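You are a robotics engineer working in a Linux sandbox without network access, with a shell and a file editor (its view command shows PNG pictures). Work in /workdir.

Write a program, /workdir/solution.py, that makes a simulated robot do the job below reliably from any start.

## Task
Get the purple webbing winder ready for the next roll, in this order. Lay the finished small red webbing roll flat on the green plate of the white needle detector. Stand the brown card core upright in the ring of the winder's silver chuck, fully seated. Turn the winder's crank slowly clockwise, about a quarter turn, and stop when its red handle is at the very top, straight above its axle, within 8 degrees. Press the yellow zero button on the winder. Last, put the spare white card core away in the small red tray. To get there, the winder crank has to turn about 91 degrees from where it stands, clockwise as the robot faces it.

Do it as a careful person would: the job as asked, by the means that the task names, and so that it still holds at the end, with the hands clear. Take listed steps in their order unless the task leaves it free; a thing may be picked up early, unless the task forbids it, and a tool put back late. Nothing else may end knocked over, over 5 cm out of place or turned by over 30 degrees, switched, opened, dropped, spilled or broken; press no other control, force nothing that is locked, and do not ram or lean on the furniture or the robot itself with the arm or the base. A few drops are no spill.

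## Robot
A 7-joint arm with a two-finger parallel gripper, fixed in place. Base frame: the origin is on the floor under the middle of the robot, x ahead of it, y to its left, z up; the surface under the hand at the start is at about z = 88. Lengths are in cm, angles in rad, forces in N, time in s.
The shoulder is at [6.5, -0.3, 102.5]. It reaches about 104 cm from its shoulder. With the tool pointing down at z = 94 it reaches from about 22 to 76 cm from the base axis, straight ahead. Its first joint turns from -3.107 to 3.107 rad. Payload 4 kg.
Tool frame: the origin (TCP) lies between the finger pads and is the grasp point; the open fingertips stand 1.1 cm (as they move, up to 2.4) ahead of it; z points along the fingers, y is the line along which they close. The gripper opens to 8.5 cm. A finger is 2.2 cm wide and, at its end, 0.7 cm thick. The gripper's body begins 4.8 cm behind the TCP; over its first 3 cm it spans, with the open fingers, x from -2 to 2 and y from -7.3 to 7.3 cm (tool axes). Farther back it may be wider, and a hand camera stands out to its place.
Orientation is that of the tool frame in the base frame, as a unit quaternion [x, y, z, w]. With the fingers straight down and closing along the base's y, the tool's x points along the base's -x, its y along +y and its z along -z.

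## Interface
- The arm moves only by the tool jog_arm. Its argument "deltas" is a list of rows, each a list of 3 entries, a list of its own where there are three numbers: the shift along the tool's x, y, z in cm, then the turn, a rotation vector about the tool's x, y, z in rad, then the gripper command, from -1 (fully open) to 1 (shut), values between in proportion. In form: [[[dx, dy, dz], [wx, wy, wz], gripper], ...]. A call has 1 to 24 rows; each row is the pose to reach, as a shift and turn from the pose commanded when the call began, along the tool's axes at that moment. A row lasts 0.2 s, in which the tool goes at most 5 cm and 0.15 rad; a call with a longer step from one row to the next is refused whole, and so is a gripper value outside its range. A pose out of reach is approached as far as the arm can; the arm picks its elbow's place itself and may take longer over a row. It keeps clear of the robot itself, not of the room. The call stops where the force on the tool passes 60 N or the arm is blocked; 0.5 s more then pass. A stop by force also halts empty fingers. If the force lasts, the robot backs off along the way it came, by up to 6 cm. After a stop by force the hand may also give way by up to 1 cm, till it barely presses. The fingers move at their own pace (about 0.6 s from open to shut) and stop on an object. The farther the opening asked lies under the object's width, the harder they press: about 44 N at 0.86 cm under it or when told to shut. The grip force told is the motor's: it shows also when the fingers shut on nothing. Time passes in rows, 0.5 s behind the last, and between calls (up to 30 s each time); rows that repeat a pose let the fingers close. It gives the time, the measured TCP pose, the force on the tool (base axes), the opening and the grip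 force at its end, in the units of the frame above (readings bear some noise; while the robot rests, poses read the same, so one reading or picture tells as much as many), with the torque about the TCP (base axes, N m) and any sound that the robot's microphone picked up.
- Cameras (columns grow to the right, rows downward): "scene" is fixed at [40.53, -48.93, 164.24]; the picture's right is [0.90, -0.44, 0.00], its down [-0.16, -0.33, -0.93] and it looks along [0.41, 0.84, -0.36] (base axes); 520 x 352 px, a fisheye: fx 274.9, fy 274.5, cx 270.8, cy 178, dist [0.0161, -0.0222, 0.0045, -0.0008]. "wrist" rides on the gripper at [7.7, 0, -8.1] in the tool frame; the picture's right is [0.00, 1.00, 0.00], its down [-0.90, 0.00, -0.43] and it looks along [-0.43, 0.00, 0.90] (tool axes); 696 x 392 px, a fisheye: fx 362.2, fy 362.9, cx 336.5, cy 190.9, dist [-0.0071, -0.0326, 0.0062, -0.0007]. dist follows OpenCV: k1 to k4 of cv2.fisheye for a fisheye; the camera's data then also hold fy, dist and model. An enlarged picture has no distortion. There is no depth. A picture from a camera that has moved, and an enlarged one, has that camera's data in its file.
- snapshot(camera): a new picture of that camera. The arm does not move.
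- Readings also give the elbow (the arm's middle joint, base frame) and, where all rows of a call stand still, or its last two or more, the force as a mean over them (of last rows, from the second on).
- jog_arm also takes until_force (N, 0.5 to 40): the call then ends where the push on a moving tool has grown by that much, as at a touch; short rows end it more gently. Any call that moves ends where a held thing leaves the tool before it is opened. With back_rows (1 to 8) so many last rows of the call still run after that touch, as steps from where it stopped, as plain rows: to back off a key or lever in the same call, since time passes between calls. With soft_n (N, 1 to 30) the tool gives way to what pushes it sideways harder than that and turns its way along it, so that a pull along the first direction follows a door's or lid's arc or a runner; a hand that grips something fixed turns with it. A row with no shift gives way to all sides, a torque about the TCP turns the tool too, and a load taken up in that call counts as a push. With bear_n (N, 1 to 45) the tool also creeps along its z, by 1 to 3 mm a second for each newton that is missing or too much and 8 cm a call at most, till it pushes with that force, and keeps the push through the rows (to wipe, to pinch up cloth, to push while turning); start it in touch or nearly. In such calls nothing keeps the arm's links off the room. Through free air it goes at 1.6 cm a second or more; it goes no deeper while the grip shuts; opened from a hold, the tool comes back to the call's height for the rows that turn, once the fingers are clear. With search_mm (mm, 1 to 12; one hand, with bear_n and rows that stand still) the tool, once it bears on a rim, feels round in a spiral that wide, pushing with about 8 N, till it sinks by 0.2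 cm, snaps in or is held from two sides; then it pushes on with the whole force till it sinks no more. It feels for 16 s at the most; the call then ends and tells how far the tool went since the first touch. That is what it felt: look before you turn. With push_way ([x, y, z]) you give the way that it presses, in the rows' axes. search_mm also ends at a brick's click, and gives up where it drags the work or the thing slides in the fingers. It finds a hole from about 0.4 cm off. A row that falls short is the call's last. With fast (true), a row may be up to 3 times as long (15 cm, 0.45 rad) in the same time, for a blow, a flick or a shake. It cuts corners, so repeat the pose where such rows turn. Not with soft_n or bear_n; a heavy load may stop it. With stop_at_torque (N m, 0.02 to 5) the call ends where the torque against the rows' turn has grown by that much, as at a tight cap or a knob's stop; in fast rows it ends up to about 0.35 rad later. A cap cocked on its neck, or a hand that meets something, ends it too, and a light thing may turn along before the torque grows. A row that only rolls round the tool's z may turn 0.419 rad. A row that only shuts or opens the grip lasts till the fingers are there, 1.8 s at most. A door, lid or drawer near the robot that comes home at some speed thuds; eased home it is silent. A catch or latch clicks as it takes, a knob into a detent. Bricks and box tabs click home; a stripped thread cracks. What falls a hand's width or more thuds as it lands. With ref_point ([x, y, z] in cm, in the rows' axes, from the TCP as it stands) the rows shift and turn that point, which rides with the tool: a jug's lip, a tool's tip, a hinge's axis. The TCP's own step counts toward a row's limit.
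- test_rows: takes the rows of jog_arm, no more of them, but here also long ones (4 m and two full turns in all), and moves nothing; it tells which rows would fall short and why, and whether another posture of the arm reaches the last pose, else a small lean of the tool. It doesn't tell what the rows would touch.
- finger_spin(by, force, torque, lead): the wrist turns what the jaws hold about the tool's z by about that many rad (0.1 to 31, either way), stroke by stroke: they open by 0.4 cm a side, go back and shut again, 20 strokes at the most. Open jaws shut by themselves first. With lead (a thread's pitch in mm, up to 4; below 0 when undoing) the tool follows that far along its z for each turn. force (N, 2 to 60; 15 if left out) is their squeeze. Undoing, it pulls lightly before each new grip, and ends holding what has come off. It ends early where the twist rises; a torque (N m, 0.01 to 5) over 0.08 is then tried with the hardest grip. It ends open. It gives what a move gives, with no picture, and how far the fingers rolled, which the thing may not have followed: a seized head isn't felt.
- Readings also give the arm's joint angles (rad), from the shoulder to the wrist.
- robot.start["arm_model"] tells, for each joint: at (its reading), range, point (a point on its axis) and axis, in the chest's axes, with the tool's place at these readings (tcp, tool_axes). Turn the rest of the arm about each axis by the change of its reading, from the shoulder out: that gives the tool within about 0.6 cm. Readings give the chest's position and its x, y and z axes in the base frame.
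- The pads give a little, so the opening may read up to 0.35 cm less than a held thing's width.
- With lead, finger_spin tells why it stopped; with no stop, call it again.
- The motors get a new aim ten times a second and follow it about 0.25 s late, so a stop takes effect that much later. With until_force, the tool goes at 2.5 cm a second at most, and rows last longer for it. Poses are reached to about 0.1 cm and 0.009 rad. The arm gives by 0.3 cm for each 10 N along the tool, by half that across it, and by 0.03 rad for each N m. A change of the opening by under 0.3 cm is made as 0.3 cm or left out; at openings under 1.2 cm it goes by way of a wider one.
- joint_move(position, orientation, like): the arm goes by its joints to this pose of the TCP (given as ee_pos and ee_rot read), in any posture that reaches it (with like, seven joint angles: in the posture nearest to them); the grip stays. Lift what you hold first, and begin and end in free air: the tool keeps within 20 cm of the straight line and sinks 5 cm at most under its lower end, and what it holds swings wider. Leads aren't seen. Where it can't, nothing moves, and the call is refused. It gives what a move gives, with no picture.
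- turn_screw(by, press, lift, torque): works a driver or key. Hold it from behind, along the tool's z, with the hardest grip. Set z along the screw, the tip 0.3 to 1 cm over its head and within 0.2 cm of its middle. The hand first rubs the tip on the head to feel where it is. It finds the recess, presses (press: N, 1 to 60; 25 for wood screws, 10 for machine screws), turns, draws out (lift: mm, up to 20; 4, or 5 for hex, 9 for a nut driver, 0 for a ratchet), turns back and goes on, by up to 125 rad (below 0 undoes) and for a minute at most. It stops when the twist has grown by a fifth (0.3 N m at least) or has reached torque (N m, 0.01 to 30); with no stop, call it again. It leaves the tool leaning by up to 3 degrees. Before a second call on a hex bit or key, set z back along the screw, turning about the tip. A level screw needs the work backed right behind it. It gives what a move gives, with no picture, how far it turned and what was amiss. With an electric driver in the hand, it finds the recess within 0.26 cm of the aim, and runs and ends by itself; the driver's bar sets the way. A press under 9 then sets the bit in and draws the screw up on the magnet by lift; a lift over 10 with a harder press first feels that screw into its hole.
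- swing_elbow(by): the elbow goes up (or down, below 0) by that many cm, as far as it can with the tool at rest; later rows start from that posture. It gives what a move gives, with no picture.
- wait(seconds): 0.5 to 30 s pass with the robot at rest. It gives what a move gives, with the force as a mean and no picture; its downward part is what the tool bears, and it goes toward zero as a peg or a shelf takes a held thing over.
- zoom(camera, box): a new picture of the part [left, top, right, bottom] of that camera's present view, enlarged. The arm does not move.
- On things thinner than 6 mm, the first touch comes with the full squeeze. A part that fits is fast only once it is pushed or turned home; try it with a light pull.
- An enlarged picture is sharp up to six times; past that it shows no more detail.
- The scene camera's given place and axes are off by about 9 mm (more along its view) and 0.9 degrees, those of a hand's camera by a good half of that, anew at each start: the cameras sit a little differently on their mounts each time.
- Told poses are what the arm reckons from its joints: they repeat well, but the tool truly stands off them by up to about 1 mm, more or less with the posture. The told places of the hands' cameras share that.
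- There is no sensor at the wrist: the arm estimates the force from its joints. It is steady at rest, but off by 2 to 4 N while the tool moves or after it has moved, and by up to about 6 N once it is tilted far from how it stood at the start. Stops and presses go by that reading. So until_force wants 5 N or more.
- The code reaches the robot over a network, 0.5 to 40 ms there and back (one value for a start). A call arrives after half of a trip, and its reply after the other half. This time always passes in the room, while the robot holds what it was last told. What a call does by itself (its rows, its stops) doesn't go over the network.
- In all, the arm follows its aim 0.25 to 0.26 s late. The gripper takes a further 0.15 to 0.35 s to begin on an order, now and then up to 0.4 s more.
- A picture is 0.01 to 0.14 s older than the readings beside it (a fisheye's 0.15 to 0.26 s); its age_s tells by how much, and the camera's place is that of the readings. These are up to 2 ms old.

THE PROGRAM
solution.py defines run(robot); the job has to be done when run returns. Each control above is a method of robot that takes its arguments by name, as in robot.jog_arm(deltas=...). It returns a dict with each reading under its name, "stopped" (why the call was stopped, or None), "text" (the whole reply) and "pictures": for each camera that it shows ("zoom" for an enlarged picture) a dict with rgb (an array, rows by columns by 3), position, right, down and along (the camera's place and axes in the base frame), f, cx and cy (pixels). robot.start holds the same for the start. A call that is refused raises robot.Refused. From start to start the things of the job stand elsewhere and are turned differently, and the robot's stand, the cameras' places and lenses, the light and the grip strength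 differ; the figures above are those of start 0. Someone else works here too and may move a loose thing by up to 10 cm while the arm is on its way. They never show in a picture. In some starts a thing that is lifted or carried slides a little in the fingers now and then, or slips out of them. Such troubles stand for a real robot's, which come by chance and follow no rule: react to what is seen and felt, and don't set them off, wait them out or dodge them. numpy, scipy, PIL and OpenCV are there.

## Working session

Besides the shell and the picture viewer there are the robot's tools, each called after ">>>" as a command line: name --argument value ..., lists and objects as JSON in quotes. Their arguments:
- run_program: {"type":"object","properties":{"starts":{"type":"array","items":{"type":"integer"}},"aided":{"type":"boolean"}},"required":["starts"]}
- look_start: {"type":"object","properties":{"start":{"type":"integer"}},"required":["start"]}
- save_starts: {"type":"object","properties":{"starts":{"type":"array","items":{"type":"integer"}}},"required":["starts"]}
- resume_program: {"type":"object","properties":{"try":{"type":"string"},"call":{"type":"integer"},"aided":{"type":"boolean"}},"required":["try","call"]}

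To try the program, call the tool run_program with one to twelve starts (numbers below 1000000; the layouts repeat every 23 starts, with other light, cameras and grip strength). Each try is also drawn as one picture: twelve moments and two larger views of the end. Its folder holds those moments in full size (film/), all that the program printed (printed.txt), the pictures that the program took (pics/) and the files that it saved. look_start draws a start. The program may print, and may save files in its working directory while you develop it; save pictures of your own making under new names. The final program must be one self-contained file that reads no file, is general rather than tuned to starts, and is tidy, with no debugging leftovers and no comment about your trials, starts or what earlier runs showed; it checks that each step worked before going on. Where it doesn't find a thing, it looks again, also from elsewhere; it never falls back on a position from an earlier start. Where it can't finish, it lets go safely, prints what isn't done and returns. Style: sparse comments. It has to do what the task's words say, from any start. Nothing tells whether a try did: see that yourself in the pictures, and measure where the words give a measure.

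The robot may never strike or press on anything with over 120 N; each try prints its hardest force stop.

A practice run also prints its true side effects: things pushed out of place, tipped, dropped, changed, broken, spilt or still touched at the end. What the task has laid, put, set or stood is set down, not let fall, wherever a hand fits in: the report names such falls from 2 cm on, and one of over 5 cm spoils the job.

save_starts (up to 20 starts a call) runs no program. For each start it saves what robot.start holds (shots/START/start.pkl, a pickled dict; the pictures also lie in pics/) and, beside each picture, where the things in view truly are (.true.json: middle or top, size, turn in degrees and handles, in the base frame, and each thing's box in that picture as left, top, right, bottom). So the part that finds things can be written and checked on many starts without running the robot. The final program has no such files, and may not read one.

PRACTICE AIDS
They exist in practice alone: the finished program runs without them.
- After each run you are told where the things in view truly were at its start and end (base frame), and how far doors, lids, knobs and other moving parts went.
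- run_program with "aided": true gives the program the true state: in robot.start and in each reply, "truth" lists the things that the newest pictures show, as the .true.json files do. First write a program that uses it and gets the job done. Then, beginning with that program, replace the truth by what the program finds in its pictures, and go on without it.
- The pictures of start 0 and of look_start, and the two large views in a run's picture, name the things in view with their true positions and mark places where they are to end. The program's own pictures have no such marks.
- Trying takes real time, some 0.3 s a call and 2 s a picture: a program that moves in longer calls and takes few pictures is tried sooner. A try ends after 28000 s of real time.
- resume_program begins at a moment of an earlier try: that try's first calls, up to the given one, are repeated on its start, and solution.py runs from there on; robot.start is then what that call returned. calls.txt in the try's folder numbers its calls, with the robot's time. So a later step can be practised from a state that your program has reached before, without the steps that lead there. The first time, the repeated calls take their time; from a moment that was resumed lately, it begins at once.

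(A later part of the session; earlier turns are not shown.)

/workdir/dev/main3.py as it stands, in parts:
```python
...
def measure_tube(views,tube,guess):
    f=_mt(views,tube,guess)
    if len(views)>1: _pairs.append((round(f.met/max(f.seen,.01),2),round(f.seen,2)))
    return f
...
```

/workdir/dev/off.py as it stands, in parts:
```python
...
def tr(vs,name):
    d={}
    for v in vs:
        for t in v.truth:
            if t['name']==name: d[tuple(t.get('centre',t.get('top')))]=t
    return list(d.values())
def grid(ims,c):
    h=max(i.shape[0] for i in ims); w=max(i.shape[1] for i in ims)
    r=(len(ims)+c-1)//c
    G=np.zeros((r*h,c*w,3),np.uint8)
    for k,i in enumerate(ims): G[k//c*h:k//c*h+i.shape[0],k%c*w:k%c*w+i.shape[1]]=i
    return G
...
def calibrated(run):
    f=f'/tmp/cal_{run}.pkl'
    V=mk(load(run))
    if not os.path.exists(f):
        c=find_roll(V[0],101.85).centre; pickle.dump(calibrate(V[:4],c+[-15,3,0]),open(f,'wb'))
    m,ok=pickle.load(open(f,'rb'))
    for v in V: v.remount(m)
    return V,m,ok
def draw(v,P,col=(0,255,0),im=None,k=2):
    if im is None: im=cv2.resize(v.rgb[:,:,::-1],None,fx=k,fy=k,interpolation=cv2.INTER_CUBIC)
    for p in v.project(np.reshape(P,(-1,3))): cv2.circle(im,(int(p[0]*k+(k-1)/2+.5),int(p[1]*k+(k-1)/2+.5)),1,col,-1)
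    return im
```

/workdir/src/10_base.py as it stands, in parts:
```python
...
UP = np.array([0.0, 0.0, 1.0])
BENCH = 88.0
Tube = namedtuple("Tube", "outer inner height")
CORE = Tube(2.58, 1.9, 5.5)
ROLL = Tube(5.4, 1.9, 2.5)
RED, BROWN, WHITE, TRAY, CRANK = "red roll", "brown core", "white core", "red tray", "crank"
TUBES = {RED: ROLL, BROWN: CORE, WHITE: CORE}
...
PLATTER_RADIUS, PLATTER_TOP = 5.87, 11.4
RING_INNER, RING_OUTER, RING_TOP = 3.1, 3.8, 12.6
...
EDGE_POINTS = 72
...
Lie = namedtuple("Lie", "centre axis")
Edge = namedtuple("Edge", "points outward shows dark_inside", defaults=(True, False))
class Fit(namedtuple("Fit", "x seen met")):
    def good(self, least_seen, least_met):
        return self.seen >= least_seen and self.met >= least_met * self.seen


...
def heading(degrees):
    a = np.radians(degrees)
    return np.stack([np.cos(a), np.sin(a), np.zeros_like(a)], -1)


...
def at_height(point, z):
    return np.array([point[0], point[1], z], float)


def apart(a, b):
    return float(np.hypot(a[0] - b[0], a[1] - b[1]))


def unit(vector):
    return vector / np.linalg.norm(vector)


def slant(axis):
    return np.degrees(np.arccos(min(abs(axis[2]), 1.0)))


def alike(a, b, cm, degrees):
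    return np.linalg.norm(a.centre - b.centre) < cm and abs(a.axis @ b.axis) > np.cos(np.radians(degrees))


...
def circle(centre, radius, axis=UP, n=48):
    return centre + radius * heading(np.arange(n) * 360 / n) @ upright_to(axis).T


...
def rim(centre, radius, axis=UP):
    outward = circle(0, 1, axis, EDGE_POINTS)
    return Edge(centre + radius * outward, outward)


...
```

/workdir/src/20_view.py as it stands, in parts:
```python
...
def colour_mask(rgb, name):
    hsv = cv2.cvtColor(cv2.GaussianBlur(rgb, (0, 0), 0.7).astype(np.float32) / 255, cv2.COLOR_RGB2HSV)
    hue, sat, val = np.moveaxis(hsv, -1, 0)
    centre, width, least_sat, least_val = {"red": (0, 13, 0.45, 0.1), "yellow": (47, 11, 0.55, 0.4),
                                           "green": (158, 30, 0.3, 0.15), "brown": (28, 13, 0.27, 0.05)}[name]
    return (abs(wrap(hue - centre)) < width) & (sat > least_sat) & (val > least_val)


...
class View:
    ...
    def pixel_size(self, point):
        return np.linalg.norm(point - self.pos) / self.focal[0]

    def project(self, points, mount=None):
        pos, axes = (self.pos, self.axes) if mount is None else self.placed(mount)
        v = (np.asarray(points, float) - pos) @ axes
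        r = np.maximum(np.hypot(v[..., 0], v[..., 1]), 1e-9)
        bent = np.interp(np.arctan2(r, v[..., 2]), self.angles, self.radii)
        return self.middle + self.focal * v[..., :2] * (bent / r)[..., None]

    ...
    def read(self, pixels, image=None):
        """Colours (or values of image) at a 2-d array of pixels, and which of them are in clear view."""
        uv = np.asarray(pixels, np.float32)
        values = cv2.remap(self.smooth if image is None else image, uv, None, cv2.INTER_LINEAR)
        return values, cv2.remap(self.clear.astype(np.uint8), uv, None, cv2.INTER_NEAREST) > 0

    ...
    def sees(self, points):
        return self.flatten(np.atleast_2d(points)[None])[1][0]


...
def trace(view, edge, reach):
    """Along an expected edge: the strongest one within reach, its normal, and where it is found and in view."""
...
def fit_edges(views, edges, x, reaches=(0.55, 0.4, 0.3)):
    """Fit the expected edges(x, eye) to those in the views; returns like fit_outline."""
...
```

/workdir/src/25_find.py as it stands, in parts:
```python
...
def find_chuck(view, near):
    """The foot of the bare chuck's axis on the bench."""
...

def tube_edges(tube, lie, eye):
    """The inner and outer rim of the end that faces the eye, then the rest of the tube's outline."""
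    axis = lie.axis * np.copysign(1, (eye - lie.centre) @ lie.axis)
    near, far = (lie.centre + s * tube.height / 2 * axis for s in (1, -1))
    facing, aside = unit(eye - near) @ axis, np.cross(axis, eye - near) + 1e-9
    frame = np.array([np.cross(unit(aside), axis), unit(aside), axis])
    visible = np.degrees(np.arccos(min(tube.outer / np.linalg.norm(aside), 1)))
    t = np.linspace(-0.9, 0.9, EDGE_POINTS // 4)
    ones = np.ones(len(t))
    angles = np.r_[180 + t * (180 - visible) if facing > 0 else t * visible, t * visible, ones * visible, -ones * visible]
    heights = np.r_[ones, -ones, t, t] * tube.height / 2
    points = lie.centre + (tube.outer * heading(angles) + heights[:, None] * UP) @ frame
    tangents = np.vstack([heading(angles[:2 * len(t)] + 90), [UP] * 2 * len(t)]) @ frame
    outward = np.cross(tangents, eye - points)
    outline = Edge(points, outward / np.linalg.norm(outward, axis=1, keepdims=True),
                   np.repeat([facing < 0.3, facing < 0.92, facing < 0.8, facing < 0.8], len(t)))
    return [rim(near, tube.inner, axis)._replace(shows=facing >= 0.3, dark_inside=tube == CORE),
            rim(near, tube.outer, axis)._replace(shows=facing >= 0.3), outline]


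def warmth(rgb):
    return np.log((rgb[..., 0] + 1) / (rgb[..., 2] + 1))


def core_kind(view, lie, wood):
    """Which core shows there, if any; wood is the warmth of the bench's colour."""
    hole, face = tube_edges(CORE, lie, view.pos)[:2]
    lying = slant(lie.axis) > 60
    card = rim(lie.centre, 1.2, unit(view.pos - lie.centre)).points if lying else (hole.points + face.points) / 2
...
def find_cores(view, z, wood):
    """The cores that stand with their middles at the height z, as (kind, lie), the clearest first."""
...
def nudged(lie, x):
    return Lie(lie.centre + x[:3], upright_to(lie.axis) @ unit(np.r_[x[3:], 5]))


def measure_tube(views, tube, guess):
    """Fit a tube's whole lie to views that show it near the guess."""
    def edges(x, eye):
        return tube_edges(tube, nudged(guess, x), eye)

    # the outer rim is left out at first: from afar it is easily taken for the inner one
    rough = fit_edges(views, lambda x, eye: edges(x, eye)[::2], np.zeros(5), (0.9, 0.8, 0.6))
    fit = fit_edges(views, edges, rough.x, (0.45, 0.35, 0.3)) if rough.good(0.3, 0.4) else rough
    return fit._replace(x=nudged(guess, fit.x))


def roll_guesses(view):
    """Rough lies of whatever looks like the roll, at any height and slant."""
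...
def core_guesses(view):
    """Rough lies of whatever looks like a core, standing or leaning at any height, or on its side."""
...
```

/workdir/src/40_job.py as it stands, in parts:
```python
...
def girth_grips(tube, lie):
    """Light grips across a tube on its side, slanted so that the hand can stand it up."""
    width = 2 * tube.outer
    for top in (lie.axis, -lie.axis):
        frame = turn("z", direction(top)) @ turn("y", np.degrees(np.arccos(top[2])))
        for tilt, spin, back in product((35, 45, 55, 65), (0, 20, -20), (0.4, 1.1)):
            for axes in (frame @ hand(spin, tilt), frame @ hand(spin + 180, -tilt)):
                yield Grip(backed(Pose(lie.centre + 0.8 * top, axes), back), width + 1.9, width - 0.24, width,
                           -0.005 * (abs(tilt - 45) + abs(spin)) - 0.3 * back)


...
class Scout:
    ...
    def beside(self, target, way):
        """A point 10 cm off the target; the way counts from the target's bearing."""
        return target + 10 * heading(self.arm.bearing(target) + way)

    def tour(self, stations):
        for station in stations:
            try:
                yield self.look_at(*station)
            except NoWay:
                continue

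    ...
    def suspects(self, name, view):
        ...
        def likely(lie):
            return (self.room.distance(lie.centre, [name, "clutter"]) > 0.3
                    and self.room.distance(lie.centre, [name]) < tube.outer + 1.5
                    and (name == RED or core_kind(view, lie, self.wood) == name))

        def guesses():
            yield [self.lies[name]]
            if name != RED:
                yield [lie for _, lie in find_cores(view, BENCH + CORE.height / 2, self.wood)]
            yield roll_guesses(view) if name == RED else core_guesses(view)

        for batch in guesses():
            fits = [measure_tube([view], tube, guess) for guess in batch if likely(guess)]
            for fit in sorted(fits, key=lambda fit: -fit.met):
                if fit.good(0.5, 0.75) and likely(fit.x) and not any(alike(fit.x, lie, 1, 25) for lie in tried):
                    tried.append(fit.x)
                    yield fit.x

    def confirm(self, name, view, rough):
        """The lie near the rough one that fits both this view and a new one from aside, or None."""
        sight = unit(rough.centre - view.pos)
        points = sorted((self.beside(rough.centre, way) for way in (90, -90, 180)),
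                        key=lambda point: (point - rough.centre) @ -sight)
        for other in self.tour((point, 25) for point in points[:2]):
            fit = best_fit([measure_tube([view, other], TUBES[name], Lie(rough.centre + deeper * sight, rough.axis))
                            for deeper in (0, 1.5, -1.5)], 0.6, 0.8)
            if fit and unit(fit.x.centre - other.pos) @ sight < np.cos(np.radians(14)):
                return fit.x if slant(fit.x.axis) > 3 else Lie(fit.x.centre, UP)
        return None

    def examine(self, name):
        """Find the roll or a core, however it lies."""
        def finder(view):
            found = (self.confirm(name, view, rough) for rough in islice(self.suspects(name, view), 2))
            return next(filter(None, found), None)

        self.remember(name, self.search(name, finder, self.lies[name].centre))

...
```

View /workdir/v/a.png

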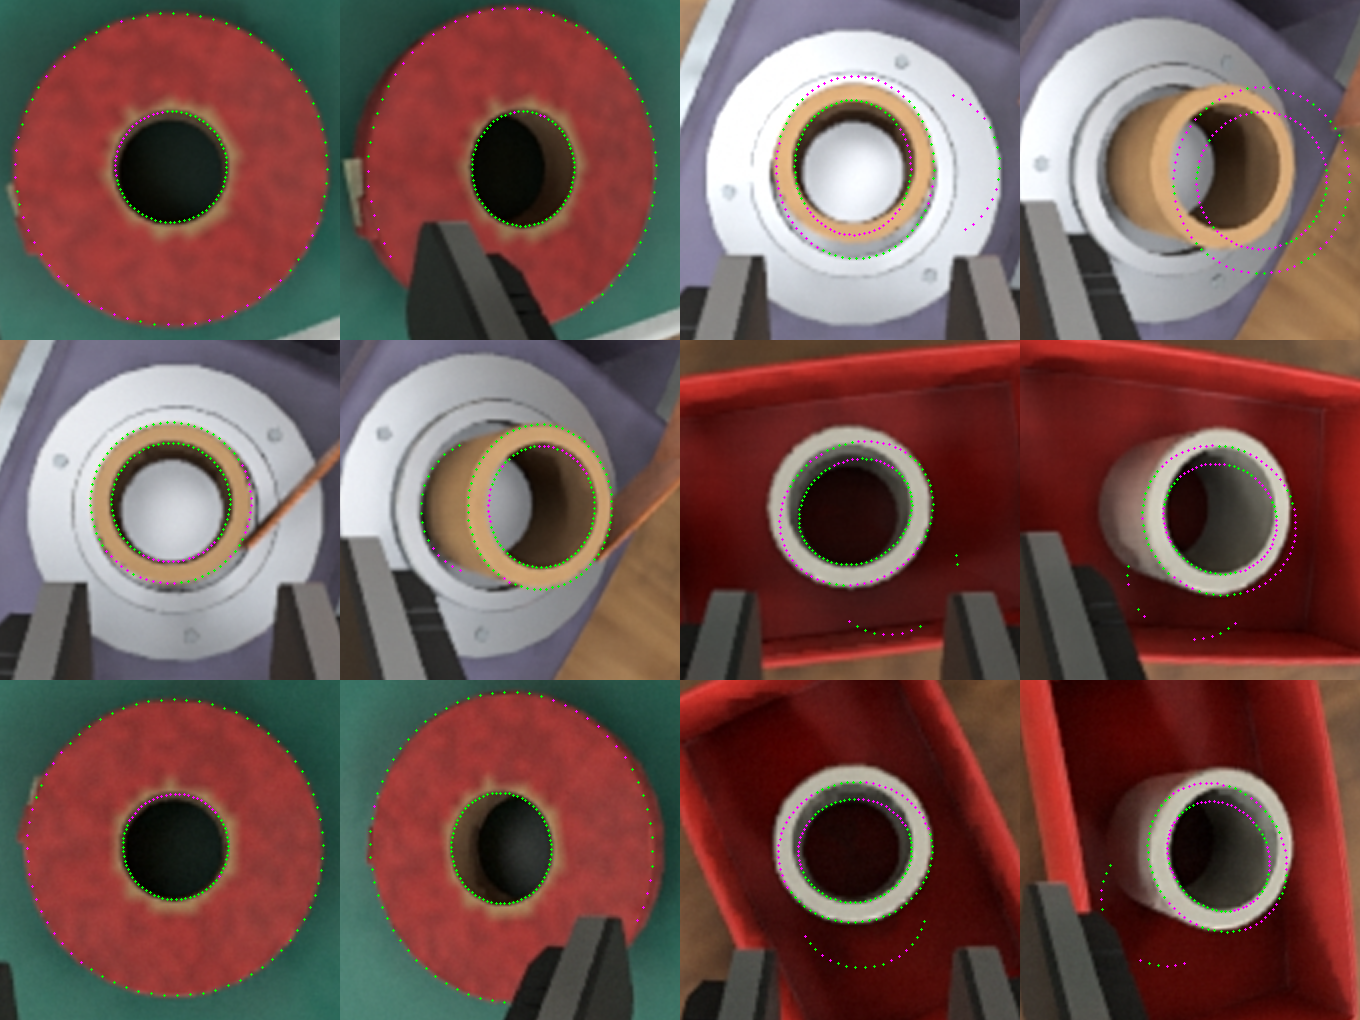

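```bash
cd /workdir && OMP_NUM_THREADS=1 python dev/t_fall.py rbw 013_start{1,2,3,4,5,6,7,9} > /tmp/fall_before.txt; cp -r src /tmp/src_b2; python - <<'E'
p='src/25_find.py'; s=open(p).read()
a=s.index("def tube_edges"); b=s.index("def warmth")
s=s[:a]+'''def tube_edges(tube, lie, eye):
    """The inner and outer rim of the end that faces the eye, then the rest of the tube's outline."""
    axis = lie.axis * np.copysign(1, (eye - lie.centre) @ lie.axis)
    near = lie.centre + tube.height / 2 * axis
    facing, aside = unit(eye - near) @ axis, np.cross(axis, eye - near) + 1e-9
    frame = np.array([np.cross(unit(aside), axis), unit(aside), axis])
    visible = np.degrees(np.arccos(min(tube.outer / np.linalg.norm(aside), 1)))

    def flank(outward):
        """How wide the tube's side looks next to these points of the rim."""
        return tube.height * (outward @ (eye - near) - tube.outer) / np.linalg.norm(eye - near)

    t = np.linspace(-0.9, 0.9, EDGE_POINTS // 4)
    ones = np.ones(len(t))
    angles = np.r_[180 + t * (180 - visible) if facing > 0 else t * visible, t * visible, ones * visible, -ones * visible]
    radial, heights = heading(angles) @ frame, np.r_[ones, -ones, t, t] * tube.height / 2
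    points = lie.centre + tube.outer * radial + heights[:, None] * axis
    outward = np.cross(np.vstack([np.cross(axis, radial[:2 * len(t)]), [axis] * 2 * len(t)]), eye - points)
    # the roll's face does not stand out against its side, so only its outline counts
    least, most = (0.7, np.inf) if tube == CORE else (0.1, 0.1)
    shows = np.r_[ones * facing < 0.3, flank(radial[len(t):2 * len(t)]) > least, np.r_[ones, ones] * facing < 0.8]
    hole, face = rim(near, tube.inner, axis), rim(near, tube.outer, axis)
    return [hole._replace(shows=facing >= 0.3, dark_inside=tube == CORE),
            face._replace(shows=(facing >= 0.3) & (flank(face.outward) <= most)),
            Edge(points, outward / np.linalg.norm(outward, axis=1, keepdims=True), shows)]


'''+s[b:]
s=s.replace('''    # the outer rim is left out at first: from afar it is easily taken for the inner one
    rough = fit_edges(views, lambda x, eye: edges(x, eye)[::2], np.zeros(5), (0.9, 0.8, 0.6))
    fit = fit_edges(views, edges, rough.x, (0.45, 0.35, 0.3)) if rough.good(0.3, 0.4) else rough
    return fit._replace(x=nudged(guess, fit.x))
''','''    # a core's outer rim is left out of the wide search: from afar it is easily taken for the inner one
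    rough = fit_edges(views, lambda x, eye: edges(x, eye)[::2 if tube == CORE else 1], np.zeros(5), (0.9, 0.8, 0.6))
    starts = [np.zeros(5), rough.x] if rough.good(0.3, 0.4) else [np.zeros(5)]
    fit = max((fit_edges(views, edges, x, (0.45, 0.35, 0.3)) for x in starts), key=lambda fit: fit.met)
    return fit._replace(x=nudged(guess, fit.x))
''')
open(p,'w').write(s)
E
OMP_NUM_THREADS=1 python dev/t_pair.py 014_start24 014_start23 014_start27 014_start29;  OMP_NUM_THREADS=1 python dev/t_fall.py rbw 013_start{1,2,3,4,5,6,7,9} > /tmp/fall_after.txt; paste -d'\n' <(grep ' r ' /tmp/fall_before.txt | cut -c1-150) <(grep ' r ' /tmp/fall_after.txt| cut -c1-150)
```

```text
24 7 roll z96 one 0.85/1.00 e[0.04 0.01 0.39] | par22 0.80/0.95 e[0.12 0.01 0.13] s1 | par22 0.86/0.95 e[ 0.02 -0.05  0.22] s0
24 13 core z102 one 0.67/1.00 e[ 0.04 -0.86  2.  ] | par22 0.48/1.00 e[ 0.02 -0.92  2.3 ] s19 | par21 0.81/1.00 e[ 0.09 -0.02  0.06] s1
24 24 core z102 one 0.81/1.00 e[ 0.01 -0.36  0.93] | par22 0.79/1.00 e[0.08 0.06 0.  ] s1 | par21 0.76/1.00 e[0.07 0.04 0.16] s1
24 31 core z91 one 1.00/1.00 e[-0.27  0.25  0.61] | par22 0.95/1.00 e[0.08 0.08 0.11] s1 | par21 0.88/1.00 e[-0.03  0.07  0.19] s0
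24 34 core z91 one 1.00/1.00 e[-0.26  0.2   0.64]
24 35 core z102 one 0.81/1.00 e[ 0.16 -0.57  1.31] | par22 0.83/1.00 e[0.09 0.06 0.06] s1 | par22 0.75/1.00 e[0.08 0.08 0.08] s1
23 7 roll z96 one 0.65/1.00 e[ 0.09 -0.12  0.61] | par21 0.83/0.96 e[ 0.08 -0.2   0.31] s1
23 13 core z102 one 0.91/1.00 e[0.25 0.23 0.7 ] | par21 0.92/1.00 e[ 0.03 -0.2   0.1 ] s2 | par33 0.81/0.96 e[ 0.14 -0.08  0.12] s1
23 21 core z91 one 1.00/1.00 e[0.01 0.01 0.7 ] | par22 0.94/1.00 e[ 0.2  -0.14  0.24] s1 | par20 0.88/1.00 e[ 0.11 -0.18  0.2 ] s0
23 24 core z91 one 0.97/1.00 e[-0.03  0.05  0.8 ]
23 25 core z102 one 0.97/1.00 e[0.06 0.08 0.54] | par21 0.86/1.00 e[ 0.18 -0.05  0.14] s2 | par33 0.74/0.96 e[0.19 0.02 0.07] s1
27 7 roll z96 one 0.58/1.00 e[ 0.05 -0.02  0.66] | par21 0.69/0.95 e[0.09 0.06 0.17] s1 | par20 0.77/0.95 e[ 0.06 -0.1   0.25] s1
27 14 core z102 one 0.97/1.00 e[0.35 0.31 0.82] | par21 0.78/1.00 e[0.09 0.03 0.16] s4 | par20 0.84/1.00 e[-0.07  0.07 -0.03] s1
27 29 core z102 one 0.88/1.00 e[-0.15  0.24  0.44] | par21 0.88/1.00 e[-0.11  0.03  0.12] s1 | par20 0.87/1.00 e[-0.07  0.1  -0.11] s1
29 7 roll z96 one 0.68/1.00 e[-0.12 -0.04  0.39] | par21 0.80/0.95 e[-0.09 -0.01  0.17] s0 | par20 0.82/0.95 e[-0.1  -0.12  0.17] s0
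29 13 core z102 one 0.94/1.00 e[-0.03 -0.4   0.58] | par21 0.83/1.00 e[-0.16 -0.11  0.13] s2 | par32 0.89/0.95 e[ 0.   -0.06  0.02] s3
29 23 core z102 one 0.93/0.90 e[-0.32  0.28  0.57] | par20 0.90/0.96 e[-0.17 -0.02 -0.01] s1
29 29 core z91 one 1.00/1.00 e[-0.34  0.18  0.62] | par21 0.96/1.00 e[-0.07 -0.01  0.11] s0 | par20 0.96/1.00 e[-0.13 -0.06  0.12] s1
29 32 core z91 one 0.99/1.00 e[-0.27  0.24  0.69]
29 33 core z102 one 0.93/1.00 e[-0.22  0.27  0.46] | par20 0.93/1.00 e[-0.18 -0.03 -0.03] s1
1 6 r 0.9s g10 e0.5 s11/8 0.81/1.00 | e29.9 s84/8 0.84/0.53  PAIR 
1 6 r 1.6s g10 e0.1 s10/8 0.84/1.00 | e29.9 s86/8 1.00/0.51  PAIR 
1 7 r 0.6s g3 e0.3 s9/8 0.93/0.59  PAIR e0.4 s6/8 0.65/0.79
1 7 r 0.9s g3 e0.2 s9/8 0.93/0.59  PAIR e0.1 s9/8 0.90/0.79
1 8 r 0.7s g5 e0.3 s9/8 0.97/1.00  PAIR e0.1 s10/8 0.92/0.80 | e0.7 s15/8 0.64/1.00
1 8 r 1.0s g5 e0.2 s9/8 0.96/1.00  PAIR e0.1 s10/8 0.87/1.00 | e0.1 s9/8 0.91/0.79
1 9 r 0.0s g0   PAIR 
1 9 r 0.0s g0   PAIR 
2 6 r 1.2s g3 e0.3 s0/0 0.96/1.00  PAIR 
2 6 r 1.4s g3 e0.3 s1/0 0.98/1.00  PAIR 
2 7 r 1.7s g3 e0.2 s1/0 0.91/0.74  PAIR e0.1 s2/0 0.84/0.87
2 7 r 1.6s g3 e0.2 s1/0 0.91/0.74  PAIR e0.1 s1/0 0.89/0.87
2 8 r 1.5s g2 e0.3 s1/0 0.95/0.92  PAIR e0.3 s1/0 0.91/0.95 | e0.1 s1/0 0.86/0.85
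2 8 r 1.3s g2 e0.3 s0/0 0.97/0.91  PAIR e0.2 s0/0 0.97/0.95 | e0.1 s1/0 0.90/0.83
2 9 r 0.4s g0   PAIR 
2 9 r 0.4s g0   PAIR 
3 6 r 0.3s g5 e0.2 s15/10 0.91/0.97  PAIR 
3 6 r 0.6s g5 e0.2 s15/10 0.91/0.98  PAIR 
3 7 r 0.6s g0   PAIR 
3 7 r 0.5s g0   PAIR 
3 8 r 0.8s g6 e0.2 s11/10 0.97/1.00  PAIR e0.1 s12/10 0.94/0.99
3 8 r 1.2s g6 e0.3 s14/10 0.84/1.00  PAIR e0.1 s13/10 0.89/0.99
3 9 r 0.4s g5 e0.2 s10/10 0.93/1.00  PAIR e0.1 s12/10 0.94/1.00 | e0.1 s12/10 0.91/0.99
3 9 r 0.6s g5 e0.2 s11/10 0.97/1.00  PAIR e0.1 s11/10 0.92/0.98 | e0.1 s11/10 0.90/1.00
4 6 r 1.1s g5   PAIR 
4 6 r 1.2s g5 e0.2 s3/2 0.92/0.92  PAIR 
4 7 r 0.6s g0   PAIR 
4 7 r 0.5s g0   PAIR 
4 8 r 1.6s g5 e0.1 s3/2 0.93/1.00  PAIR 
4 8 r 0.9s g5 e0.1 s3/2 0.96/1.00  PAIR e0.1 s3/2 0.90/0.96
4 9 r 1.3s g7 e0.2 s3/2 0.92/1.00  PAIR e0.1 s3/2 0.89/1.00
4 9 r 0.8s g7 e0.2 s3/2 0.95/1.00  PAIR e0.2 s3/2 0.90/1.00 | e0.1 s3/2 0.93/0.96
5 6 r 0.6s g7 e0.1 s12/8 0.99/0.90  PAIR 
5 6 r 0.7s g7 e0.1 s13/8 0.98/0.90  PAIR 
5 7 r 0.8s g9   PAIR 
5 7 r 1.1s g9 e0.3 s9/8 0.99/0.58  PAIR e0.2 s10/8 0.98/0.74
5 8 r 0.5s g5   PAIR 
5 8 r 0.6s g5 e0.2 s10/8 0.94/1.00  PAIR e0.1 s11/8 0.91/0.95 | e0.2 s9/8 0.91/0.79
5 9 r 0.6s g5 e0.3 s9/8 0.90/1.00  PAIR e0.1 s9/8 0.93/0.95
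5 9 r 0.7s g5 e0.1 s9/8 0.97/1.00  PAIR e0.2 s9/8 0.93/1.00 | e0.1 s9/8 0.97/0.95
6 6 r 1.0s g5 e0.4 s3/2 0.92/1.00  PAIR 
6 6 r 1.0s g5 e0.3 s3/2 0.97/1.00  PAIR 
6 7 r 1.3s g2   PAIR 
6 7 r 1.3s g2   PAIR 
6 8 r 0.9s g5 e0.4 s4/2 0.85/1.00  PAIR e0.3 s3/2 0.86/1.00
6 8 r 0.7s g5 e0.4 s4/2 0.93/1.00  PAIR e0.3 s2/2 0.92/1.00
6 9 r 0.0s g0   PAIR 
6 9 r 0.0s g0   PAIR 
7 6 r 0.8s g2 e0.2 s1/0 0.88/0.90  PAIR 
7 6 r 0.7s g2 e0.2 s1/0 0.89/0.90  PAIR 
7 7 r 1.3s g4 e0.2 s1/0 0.94/0.88  PAIR e0.1 s0/0 0.88/0.88
7 7 r 0.9s g4 e0.2 s1/0 0.96/0.92  PAIR e0.1 s0/0 0.89/0.91
7 8 r 0.7s g1   PAIR 
7 8 r 0.4s g1   PAIR 
7 9 r 1.2s g3 e15.9 s54/0 0.85/1.00  PAIR 
7 9 r 0.7s g3 e15.9 s54/0 0.85/1.00  PAIR 
9 6 r 0.6s g4 e0.3 s1/0 0.90/1.00  PAIR 
9 6 r 0.5s g4 e0.3 s1/0 0.98/1.00  PAIR 
9 7 r 0.7s g4 e0.3 s3/0 0.80/0.79  PAIR e0.3 s2/0 0.86/0.89
9 7 r 0.8s g4 e0.3 s3/0 0.81/0.88  PAIR e0.3 s2/0 0.89/0.94
9 8 r 0.4s g0   PAIR 
9 8 r 0.7s g0   PAIR 
9 9 r 0.3s g3   PAIR 
9 9 r 0.7s g3   PAIR 
```

```bash
cd /workdir && cat > dev/t_bias.py <<'E'
exec(open('/workdir/dev/off.py').read())
for run in sys.argv[1:]:
    V,m,ok=calibrated(run)
    for i,v in enumerate(V):
        if i<5: continue
        for t in v.truth:
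            if t['name'] not in('card core','small webbing roll'): continue
            c=np.array(t['centre'])+0.04*UP; tube=CORE if t['name']=='card core' else ROLL
            if np.linalg.norm(v.project(c)-v.middle)>30 or not 20<np.linalg.norm(c-v.pos)<31: continue
            o=[]
            for e in tube_edges(tube,Lie(c,UP),v.pos)[:2]:
                px,n,found,seen=trace(v,e,0.35); d=((px-v.project(e.points))*n).sum(1)[found]*v.pixel_size(e.points[0])
                A=np.c_[np.ones(found.sum()),e.outward[found,:2]]; k=least_squares(lambda x:A@x-d,np.zeros(3),loss='cauchy',f_scale=.04).x
                o.append(f'dr {k[0]:.2f} shift {k[1:]} rms {np.std(A@k-d):.3f} found {found.sum()}/{seen.sum()}')
            print(run[9:],i,t['name'][-4:],'z%.0f'%c[2],*o,t['size'],sep=' | ')
E
OMP_NUM_THREADS=1 python dev/t_bias.py 014_start24 014_start23 014_start27 014_start29 | sort -t'|' -k3,4
```

```text
23 | 13 | core | z102 | dr 0.05 shift [ 0.06 -0.11] rms 0.009 found 72/72 | dr 0.09 shift [0.1  0.02] rms 0.057 found 72/72 | [5.2, 5.2, 5.5]
23 | 25 | core | z102 | dr 0.06 shift [ 0.15 -0.06] rms 0.014 found 72/72 | dr 0.02 shift [ 0.13 -0.06] rms 0.062 found 72/72 | [5.2, 5.2, 5.5]
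24 | 13 | core | z102 | dr 0.06 shift [ 0.1  -0.02] rms 0.044 found 68/72 | dr 0.16 shift [-0.11 -0.1 ] rms 0.112 found 70/72 | [5.2, 5.2, 5.5]
24 | 24 | core | z102 | dr 0.06 shift [0.1  0.05] rms 0.020 found 72/72 | dr 0.12 shift [-0.01 -0.1 ] rms 0.037 found 72/72 | [5.2, 5.2, 5.5]
24 | 35 | core | z102 | dr 0.06 shift [0.11 0.07] rms 0.057 found 65/72 | dr 0.13 shift [-0.03 -0.07] rms 0.064 found 72/72 | [5.2, 5.2, 5.5]
27 | 14 | core | z102 | dr 0.05 shift [-0.09  0.06] rms 0.023 found 72/72 | dr 0.04 shift [-0.04  0.13] rms 0.050 found 72/72 | [5.2, 5.2, 5.5]
27 | 29 | core | z102 | dr 0.06 shift [-0.1   0.02] rms 0.032 found 72/72 | dr 0.01 shift [-0.09  0.05] rms 0.069 found 72/72 | [5.2, 5.2, 5.5]
29 | 13 | core | z102 | dr 0.05 shift [-0.13 -0.02] rms 0.014 found 72/72 | dr 0.05 shift [-0.08 -0.09] rms 0.051 found 72/72 | [5.2, 5.2, 5.5]
29 | 23 | core | z102 | dr 0.05 shift [-0.18 -0.08] rms 0.022 found 72/72 | dr 0.01 shift [-0.18 -0.03] rms 0.059 found 61/61 | [5.2, 5.2, 5.5]
29 | 33 | core | z102 | dr 0.04 shift [-0.16 -0.07] rms 0.017 found 72/72 | dr 0.01 shift [-0.16 -0.03] rms 0.063 found 72/72 | [5.2, 5.2, 5.5]
23 | 21 | core | z91 | dr 0.04 shift [ 0.15 -0.12] rms 0.192 found 72/72 | dr 0.07 shift [ 0.12 -0.11] rms 0.014 found 72/72 | [5.2, 5.2, 5.5]
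23 | 24 | core | z91 | dr 0.02 shift [ 0.15 -0.14] rms 0.194 found 72/72 | dr 0.07 shift [ 0.12 -0.12] rms 0.013 found 72/72 | [5.2, 5.2, 5.5]
24 | 31 | core | z91 | dr 0.03 shift [0.05 0.05] rms 0.115 found 72/72 | dr 0.05 shift [-0.01  0.07] rms 0.015 found 72/72 | [5.2, 5.2, 5.5]
24 | 34 | core | z91 | dr 0.01 shift [0.06 0.06] rms 0.113 found 72/72 | dr 0.05 shift [-0.    0.08] rms 0.013 found 72/72 | [5.2, 5.2, 5.5]
29 | 29 | core | z91 | dr 0.03 shift [-0.06 -0.05] rms 0.023 found 72/72 | dr 0.04 shift [-0.12 -0.03] rms 0.016 found 72/72 | [5.2, 5.2, 5.5]
29 | 32 | core | z91 | dr 0.02 shift [-0.06 -0.03] rms 0.031 found 72/72 | dr 0.06 shift [-0.11 -0.  ] rms 0.016 found 72/72 | [5.2, 5.2, 5.5]
23 | 7 | roll | z96 | dr -0.09 shift [-0.01 -0.09] rms 0.028 found 72/72 | dr 0.11 shift [ 0.08 -0.11] rms 0.037 found 72/72 | [10.9, 10.9, 2.5]
24 | 7 | roll | z96 | dr -0.11 shift [-0.07  0.03] rms 0.081 found 72/72 | dr 0.08 shift [ 0.06 -0.  ] rms 0.040 found 72/72 | [10.9, 10.9, 2.5]
27 | 7 | roll | z96 | dr -0.12 shift [-0.05 -0.  ] rms 0.028 found 72/72 | dr 0.10 shift [ 0.05 -0.02] rms 0.035 found 72/72 | [10.9, 10.9, 2.5]
29 | 7 | roll | z96 | dr -0.12 shift [-0.22 -0.02] rms 0.043 found 72/72 | dr 0.08 shift [-0.1  -0.05] rms 0.038 found 72/72 | [10.9, 10.9, 2.5]
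```

```bash
cd /workdir && python - <<'E'
p='src/10_base.py'; s=open(p).read()
s=s.replace("CORE = Tube(2.58, 1.9, 5.5)","CORE = Tube(2.61, 1.94, 5.5)").replace("ROLL = Tube(5.4, 1.9, 2.5)","ROLL = Tube(5.47, 1.82, 2.5)")
open(p,'w').write(s)
p='src/40_job.py'; s=open(p).read()
s=s.replace("width + 1.9, width - 0.24, width,","width + 1.9, width - 0.3, width,")
a=s.index("        def guesses():"); b=s.index("    def examine(")
s=s[:a]+'''        def guesses():
            yield 0.6, [self.lies[name]]
            if name != RED:
                yield 0.75, [lie for _, lie in find_cores(view, BENCH + CORE.height / 2, self.wood)]
            yield 0.75, roll_guesses(view) if name == RED else core_guesses(view)

        for least, batch in guesses():
            fits = [measure_tube([view], tube, guess) for guess in batch if likely(guess)]
            for fit in sorted(fits, key=lambda fit: -fit.met):
                if fit.good(0.5, least) and likely(fit.x) and not any(alike(fit.x, lie, 1, 25) for lie in tried):
                    tried.append(fit.x)
                    yield fit.x

    def confirm(self, name, view, rough):
        """The lie near the rough one that fits both this view and a new one from aside, or None."""
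        sight, expected = unit(rough.centre - view.pos), self.lies[name]
        starts = [Lie(rough.centre + deeper * sight, rough.axis) for deeper in (0, 1.5, -1.5)]
        starts += [expected] if alike(rough, expected, 3, 40) else []
        points = sorted((self.beside(rough.centre, way) for way in (90, -90, 180)), key=lambda point: -point @ sight)
        for other in self.tour((point, 25) for point in points[:2]):
            fit = max((measure_tube([view, other], TUBES[name], start) for start in starts), key=lambda fit: fit.met)
            if (fit.good(0.6, 0.68 if alike(fit.x, expected, 0.7, 6) else 0.78)
                    and unit(fit.x.centre - other.pos) @ sight < np.cos(np.radians(14))):
                return fit.x if slant(fit.x.axis) > 3 else Lie(fit.x.centre, UP)
        return None

'''+s[b:]
open(p,'w').write(s)
E
cat > dev/t_cores.py <<'E'
exec(open('/workdir/dev/off.py').read())
from multiprocessing import Pool
def one(run):
    V,m,ok=calibrated(run); out=[]; E=[]; n=hit=0
    wood=np.median(np.concatenate([warmth(view.smooth[colour_mask(view.rgb, "brown") & view.clear]) for view in V[:4]]))
    ch=np.array(tr(V,'webbing winder zero button')[0]['centre'])-[15,0,0]; ch[2]=88
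    for i,v in enumerate(V):
        T=[np.array(t['centre']) for t in v.truth if t['name']=='card core' and t['centre'][2]<91 and t['tilt']<3]
        F=find_cores(v,90.75,wood)
        for k,l in F:
            d=min([apart(l.centre,np.array(t['centre'])) for t in v.truth if t['name']=='card core'],default=9)
            if d>1: out.append(f'{i} false {k[0]} {l.centre-ch}')
            else: E.append(d)
        for c in T:
            if v.sees(circle(c+2.75*UP,2.6)).mean()>0.9 and np.linalg.norm(c-v.pos)<50:
                n+=1; h=any(apart(l.centre,c)<1 for k,l in F); hit+=h
                if not h and np.linalg.norm(c-v.pos)<25: out.append(f'{i} MISS near')
        if np.linalg.norm(v.project(ch+12.15*UP)-v.middle)<8 and not any(apart(t['centre'],ch)<8 for t in v.truth if t['name'] in('card core','small webbing roll')):
            r=[find_chuck(v,ch+d) for d in ([0,0,0],[.5,.3,0],[-.4,.5,0])]
            out.append(f'{i} chuck '+' '.join(str(x if x is None else (x-ch)[:2]) for x in r))
    return f'{run} {hit}/{n} max err {max(E):.2f} '+'; '.join(out)
with Pool(2) as p:
    for o in p.imap(one,sys.argv[1:]): print(o)
E
OMP_NUM_THREADS=1 python dev/t_pair.py 014_start24 014_start23 014_start27 014_start29 | cut -c1-170; OMP_NUM_THREADS=1 python dev/t_cores.py 014_start{23,24,27,29} 012_start{23,24,25,26,27,28,29,30}
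```

```text
24 7 roll z96 one 0.85/1.00 e[0.07 0.01 0.11] | par22 0.74/0.95 e[ 0.07 -0.    0.05] s4 | par22 0.73/0.95 e[ 0.03 -0.02  0.04] s3
24 13 core z102 one 0.67/1.00 e[ 0.03 -0.56  0.99] | par22 0.80/1.00 e[-0.05 -0.04  0.01] s5 | par21 0.77/1.00 e[-0.07 -0.17  0.03] s5
24 24 core z102 one 0.83/1.00 e[ 0.02 -0.33  0.55] | par22 0.81/1.00 e[ 0.07  0.03 -0.09] s2 | par21 0.80/1.00 e[-0.08 -0.1   0.14] s5
24 31 core z91 one 1.00/1.00 e[-0.24  0.24  0.27] | par22 0.99/1.00 e[0.07 0.06 0.03] s0 | par21 0.93/1.00 e[-0.02  0.1   0.1 ] s0
24 34 core z91 one 1.00/1.00 e[-0.25  0.18  0.27]
24 35 core z102 one 0.77/1.00 e[ 0.24 -0.66  1.3 ] | par22 0.83/1.00 e[ 0.08  0.04 -0.01] s2 | par22 0.79/1.00 e[-0.02 -0.03  0.03] s3
23 7 roll z96 one 0.97/1.00 e[ 0.11 -0.13  0.27] | par21 0.78/0.96 e[ 0.08 -0.15  0.16] s5
23 13 core z102 one 0.90/1.00 e[0.24 0.23 0.31] | par21 0.93/1.00 e[ 0.03 -0.18  0.01] s2 | par33 0.95/0.96 e[ 0.13 -0.08  0.09] s1
23 21 core z91 one 1.00/1.00 e[-0.   -0.01  0.36] | par22 0.98/1.00 e[ 0.18 -0.16  0.14] s1 | par20 0.98/1.00 e[ 0.13 -0.14  0.08] s0
23 24 core z91 one 0.97/1.00 e[-0.    0.02  0.42]
23 25 core z102 one 0.97/1.00 e[0.08 0.08 0.18] | par21 0.93/1.00 e[ 0.15 -0.08  0.06] s1 | par33 0.86/0.96 e[0.18 0.03 0.03] s1
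27 7 roll z96 one 0.93/1.00 e[ 0.07 -0.03  0.16] | par21 0.76/0.95 e[0.05 0.01 0.07] s2 | par20 0.76/0.95 e[ 0.05 -0.04  0.08] s3
27 14 core z102 one 0.92/1.00 e[0.36 0.31 0.43] | par21 0.82/1.00 e[-0.13  0.03  0.06] s1 | par20 0.89/1.00 e[-0.    0.16 -0.14] s2
27 29 core z102 one 0.90/1.00 e[-0.1   0.27  0.03] | par21 0.90/1.00 e[-0.1  -0.    0.02] s1 | par20 0.91/1.00 e[-0.09  0.09 -0.2 ] s1
29 7 roll z96 one 0.97/1.00 e[-0.09 -0.05  0.06] | par21 0.77/0.95 e[-0.13 -0.05  0.01] s3 | par20 0.74/0.95 e[-0.12 -0.07 -0.01] s3
29 13 core z102 one 0.93/1.00 e[ 0.01 -0.41  0.21] | par21 0.88/1.00 e[-0.21 -0.14  0.02] s3 | par32 0.87/0.95 e[-0.03 -0.07 -0.02] s2
29 23 core z102 one 0.92/0.90 e[-0.22  0.26  0.12] | par20 0.95/0.96 e[-0.17 -0.02 -0.1 ] s1
29 29 core z91 one 1.00/1.00 e[-0.32  0.19  0.26] | par21 0.99/1.00 e[-0.08 -0.03  0.01] s0 | par20 0.98/1.00 e[-0.12 -0.04  0.01] s1
29 32 core z91 one 1.00/1.00 e[-0.25  0.19  0.3 ]
29 33 core z102 one 0.93/1.00 e[-0.21  0.28  0.08] | par20 0.93/1.00 e[-0.19 -0.02 -0.11] s1
014_start23 12/12 max err 0.76 4 false w [ 40.48 -25.96   2.75]; 4 false w [ 40.03 -36.45   2.75]; 5 false b [-18.91  34.12   2.75]; 9 chuck None [ 0.29 -0.1 ] None; 26 false w [ 40.48 -48.76   2.75]
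014_start24 21/21 max err 0.36 4 false w [ 40.05 -25.9    2.75]; 15 false b [-16.34  33.34   2.75]
014_start27 12/12 max err 0.58 0 false b [2.02 4.21 2.75]; 4 false w [ 40.15 -26.43   2.75]; 7 false b [ 13.91 -45.15   2.75]; 10 chuck [-0.09  0.1 ] [0.04 0.09] [-0.12  0.11]; 16 false b [ 14.83 -49.09   2.75]; 31 false b [ 14.84 -49.14   2.75]
014_start29 20/20 max err 0.59 4 false w [ 39.77 -26.21   2.75]; 9 false w [ 37.48 -20.63   2.75]; 24 false b [ 12.55 -49.02   2.75]; 34 false w [ 39.58 -47.76   2.75]
012_start23 5/5 max err 0.25 2 false w [ 44.25 -36.96   2.75]; 4 false w [ 40.21 -26.16   2.75]; 6 false w [ -5.41 -64.24   2.75]
012_start24 12/12 max err 0.19 4 false w [ 40.63 -25.81   2.75]; 8 chuck [0.14 0.  ] [0.12 0.04] [0.09 0.06]
012_start25 11/11 max err 0.13 
012_start26 7/8 max err 0.18 2 false w [ 42.82 -35.64   2.75]; 4 false w [ 39.85 -26.38   2.75]; 8 chuck [ 0.04 -0.04] [ 0.   -0.05] [-0.02 -0.04]; 9 false w [ 2.48 25.98  2.75]; 10 false w [-13.75  32.82   2.75]
012_start27 12/12 max err 0.30 4 false w [ 40.1  -26.41   2.75]; 5 false w [-26.68  -0.67   2.75]; 8 chuck [-0.15  0.09] [-0.11  0.05] [-0.17  0.09]; 9 false w [-45.28  16.7    2.75]
012_start28 9/13 max err 0.21 4 false w [ 39.75 -25.86   2.75]; 8 chuck [0.04 0.02] [-0.    0.02] [0.03 0.06]; 14 false w [ 3.21 33.25  2.75]
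012_start29 5/5 max err 0.31 4 false w [ 39.99 -25.95   2.75]
012_start30 10/10 max err 0.28 0 false b [2.05 4.01 2.75]; 8 chuck [ 0.03 -0.07] [-0.03 -0.04] [-0.02 -0.01]
```

```bash
cd /workdir && sed -i 's/ROLL = Tube(5.47, 1.82, 2.5)/ROLL = Tube(5.47, 1.9, 2.5)/' src/10_base.py && cat > dev/t_chuck.py <<'E'
exec(open('/workdir/dev/off.py').read())
ims=[]
for run in sys.argv[1:]:
    V,m,ok=calibrated(run)
    ch=np.array(tr(V,'webbing winder zero button')[0]['centre'])-[15,0,0]; ch[2]=88
    for i,v in enumerate(V):
        if np.linalg.norm(ch+12*UP-v.pos)<32 and v.sees(ch+12*UP)[0] and not any(apart(t['centre'],ch)<8 for t in v.truth if t['name'] in('card core','small webbing roll')) and abs(v.opening-.8)>.5 and np.linalg.norm(v.project(ch+12*UP)-v.middle)<160:
            rims=lambda x,eye:[rim(at_height(x,88+top),radius) for radius,top in ((PLATTER_RADIUS, PLATTER_TOP), (RING_OUTER, RING_TOP), (RING_INNER, RING_TOP))]
            f=fit_edges([v],rims,ch[:2],(0.35,0.25)); o=[]
            im=cv2.resize(v.rgb[:,:,::-1],None,fx=2,fy=2,interpolation=cv2.INTER_CUBIC)
            for e in rims(f.x,0):
                px,n,found,seen=trace(v,e,0.25); d=((px-v.project(e.points))*n).sum(1)
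                o.append('%.2f %d/%d'%(np.median(d[found])*v.pixel_size(e.points[0]),(found&(abs(d)<1)).sum(),seen.sum()))
                for k,col in ((found&(abs(d)<1),(0,255,0)),(seen&~(found&(abs(d)<1)),(255,0,255))):
                    if k.any() and len(ims)%2: draw(v,e.points[k],col,im,2)
            r=find_chuck(v,ch)
            print(run,i,f.x-ch[:2],'%.2f/%.2f'%(f.met/f.seen,f.seen),o,r if r is None else (r-ch)[:2])
            x,y=(v.project(ch+12*UP)*2).astype(int); ims.append(np.pad(im,((200,200),(200,200),(0,0)))[y+20:y+380,x+20:x+380])
cv2.imwrite('/workdir/v/a.png',grid(ims[:12],4))
E
OMP_NUM_THREADS=1 python dev/t_chuck.py 014_start{23,24,27,29} 012_start{24,26,27,28,30}
```

```text
014_start23 9 [ 0.14 -0.11] 0.36/1.00 ['0.09 18/72', '0.09 23/72', '0.08 6/72'] None
014_start24 10 [0.08 0.06] 0.83/1.00 ['0.05 65/72', '0.05 72/72', '0.06 31/72'] [0.12 0.01]
014_start27 10 [-0.07  0.05] 0.58/1.00 ['0.06 52/72', '0.03 62/72', '0.09 2/72'] [-0.09  0.1 ]
014_start29 10 [-0.17 -0.07] 0.81/1.00 ['0.05 67/72', '0.06 44/72', '0.06 49/72'] [-0.17 -0.07]
012_start24 8 [0.11 0.05] 0.86/1.00 ['0.05 64/72', '0.03 69/72', '0.06 43/72'] [0.14 0.  ]
012_start26 8 [-0.01 -0.05] 0.71/1.00 ['0.07 56/72', '0.05 49/72', '0.06 40/72'] [ 0.04 -0.04]
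012_start27 8 [-0.12  0.04] 0.58/1.00 ['0.08 41/72', '0.03 60/72', '0.09 8/72'] [-0.15  0.09]
012_start28 8 [-0.01  0.01] 0.63/1.00 ['0.08 44/72', '0.08 34/72', '0.08 26/72'] [0.04 0.02]
012_start30 8 [-0.03 -0.08] 0.84/1.00 ['0.05 72/72', '0.02 71/72', '0.08 29/72'] [ 0.03 -0.07]
```

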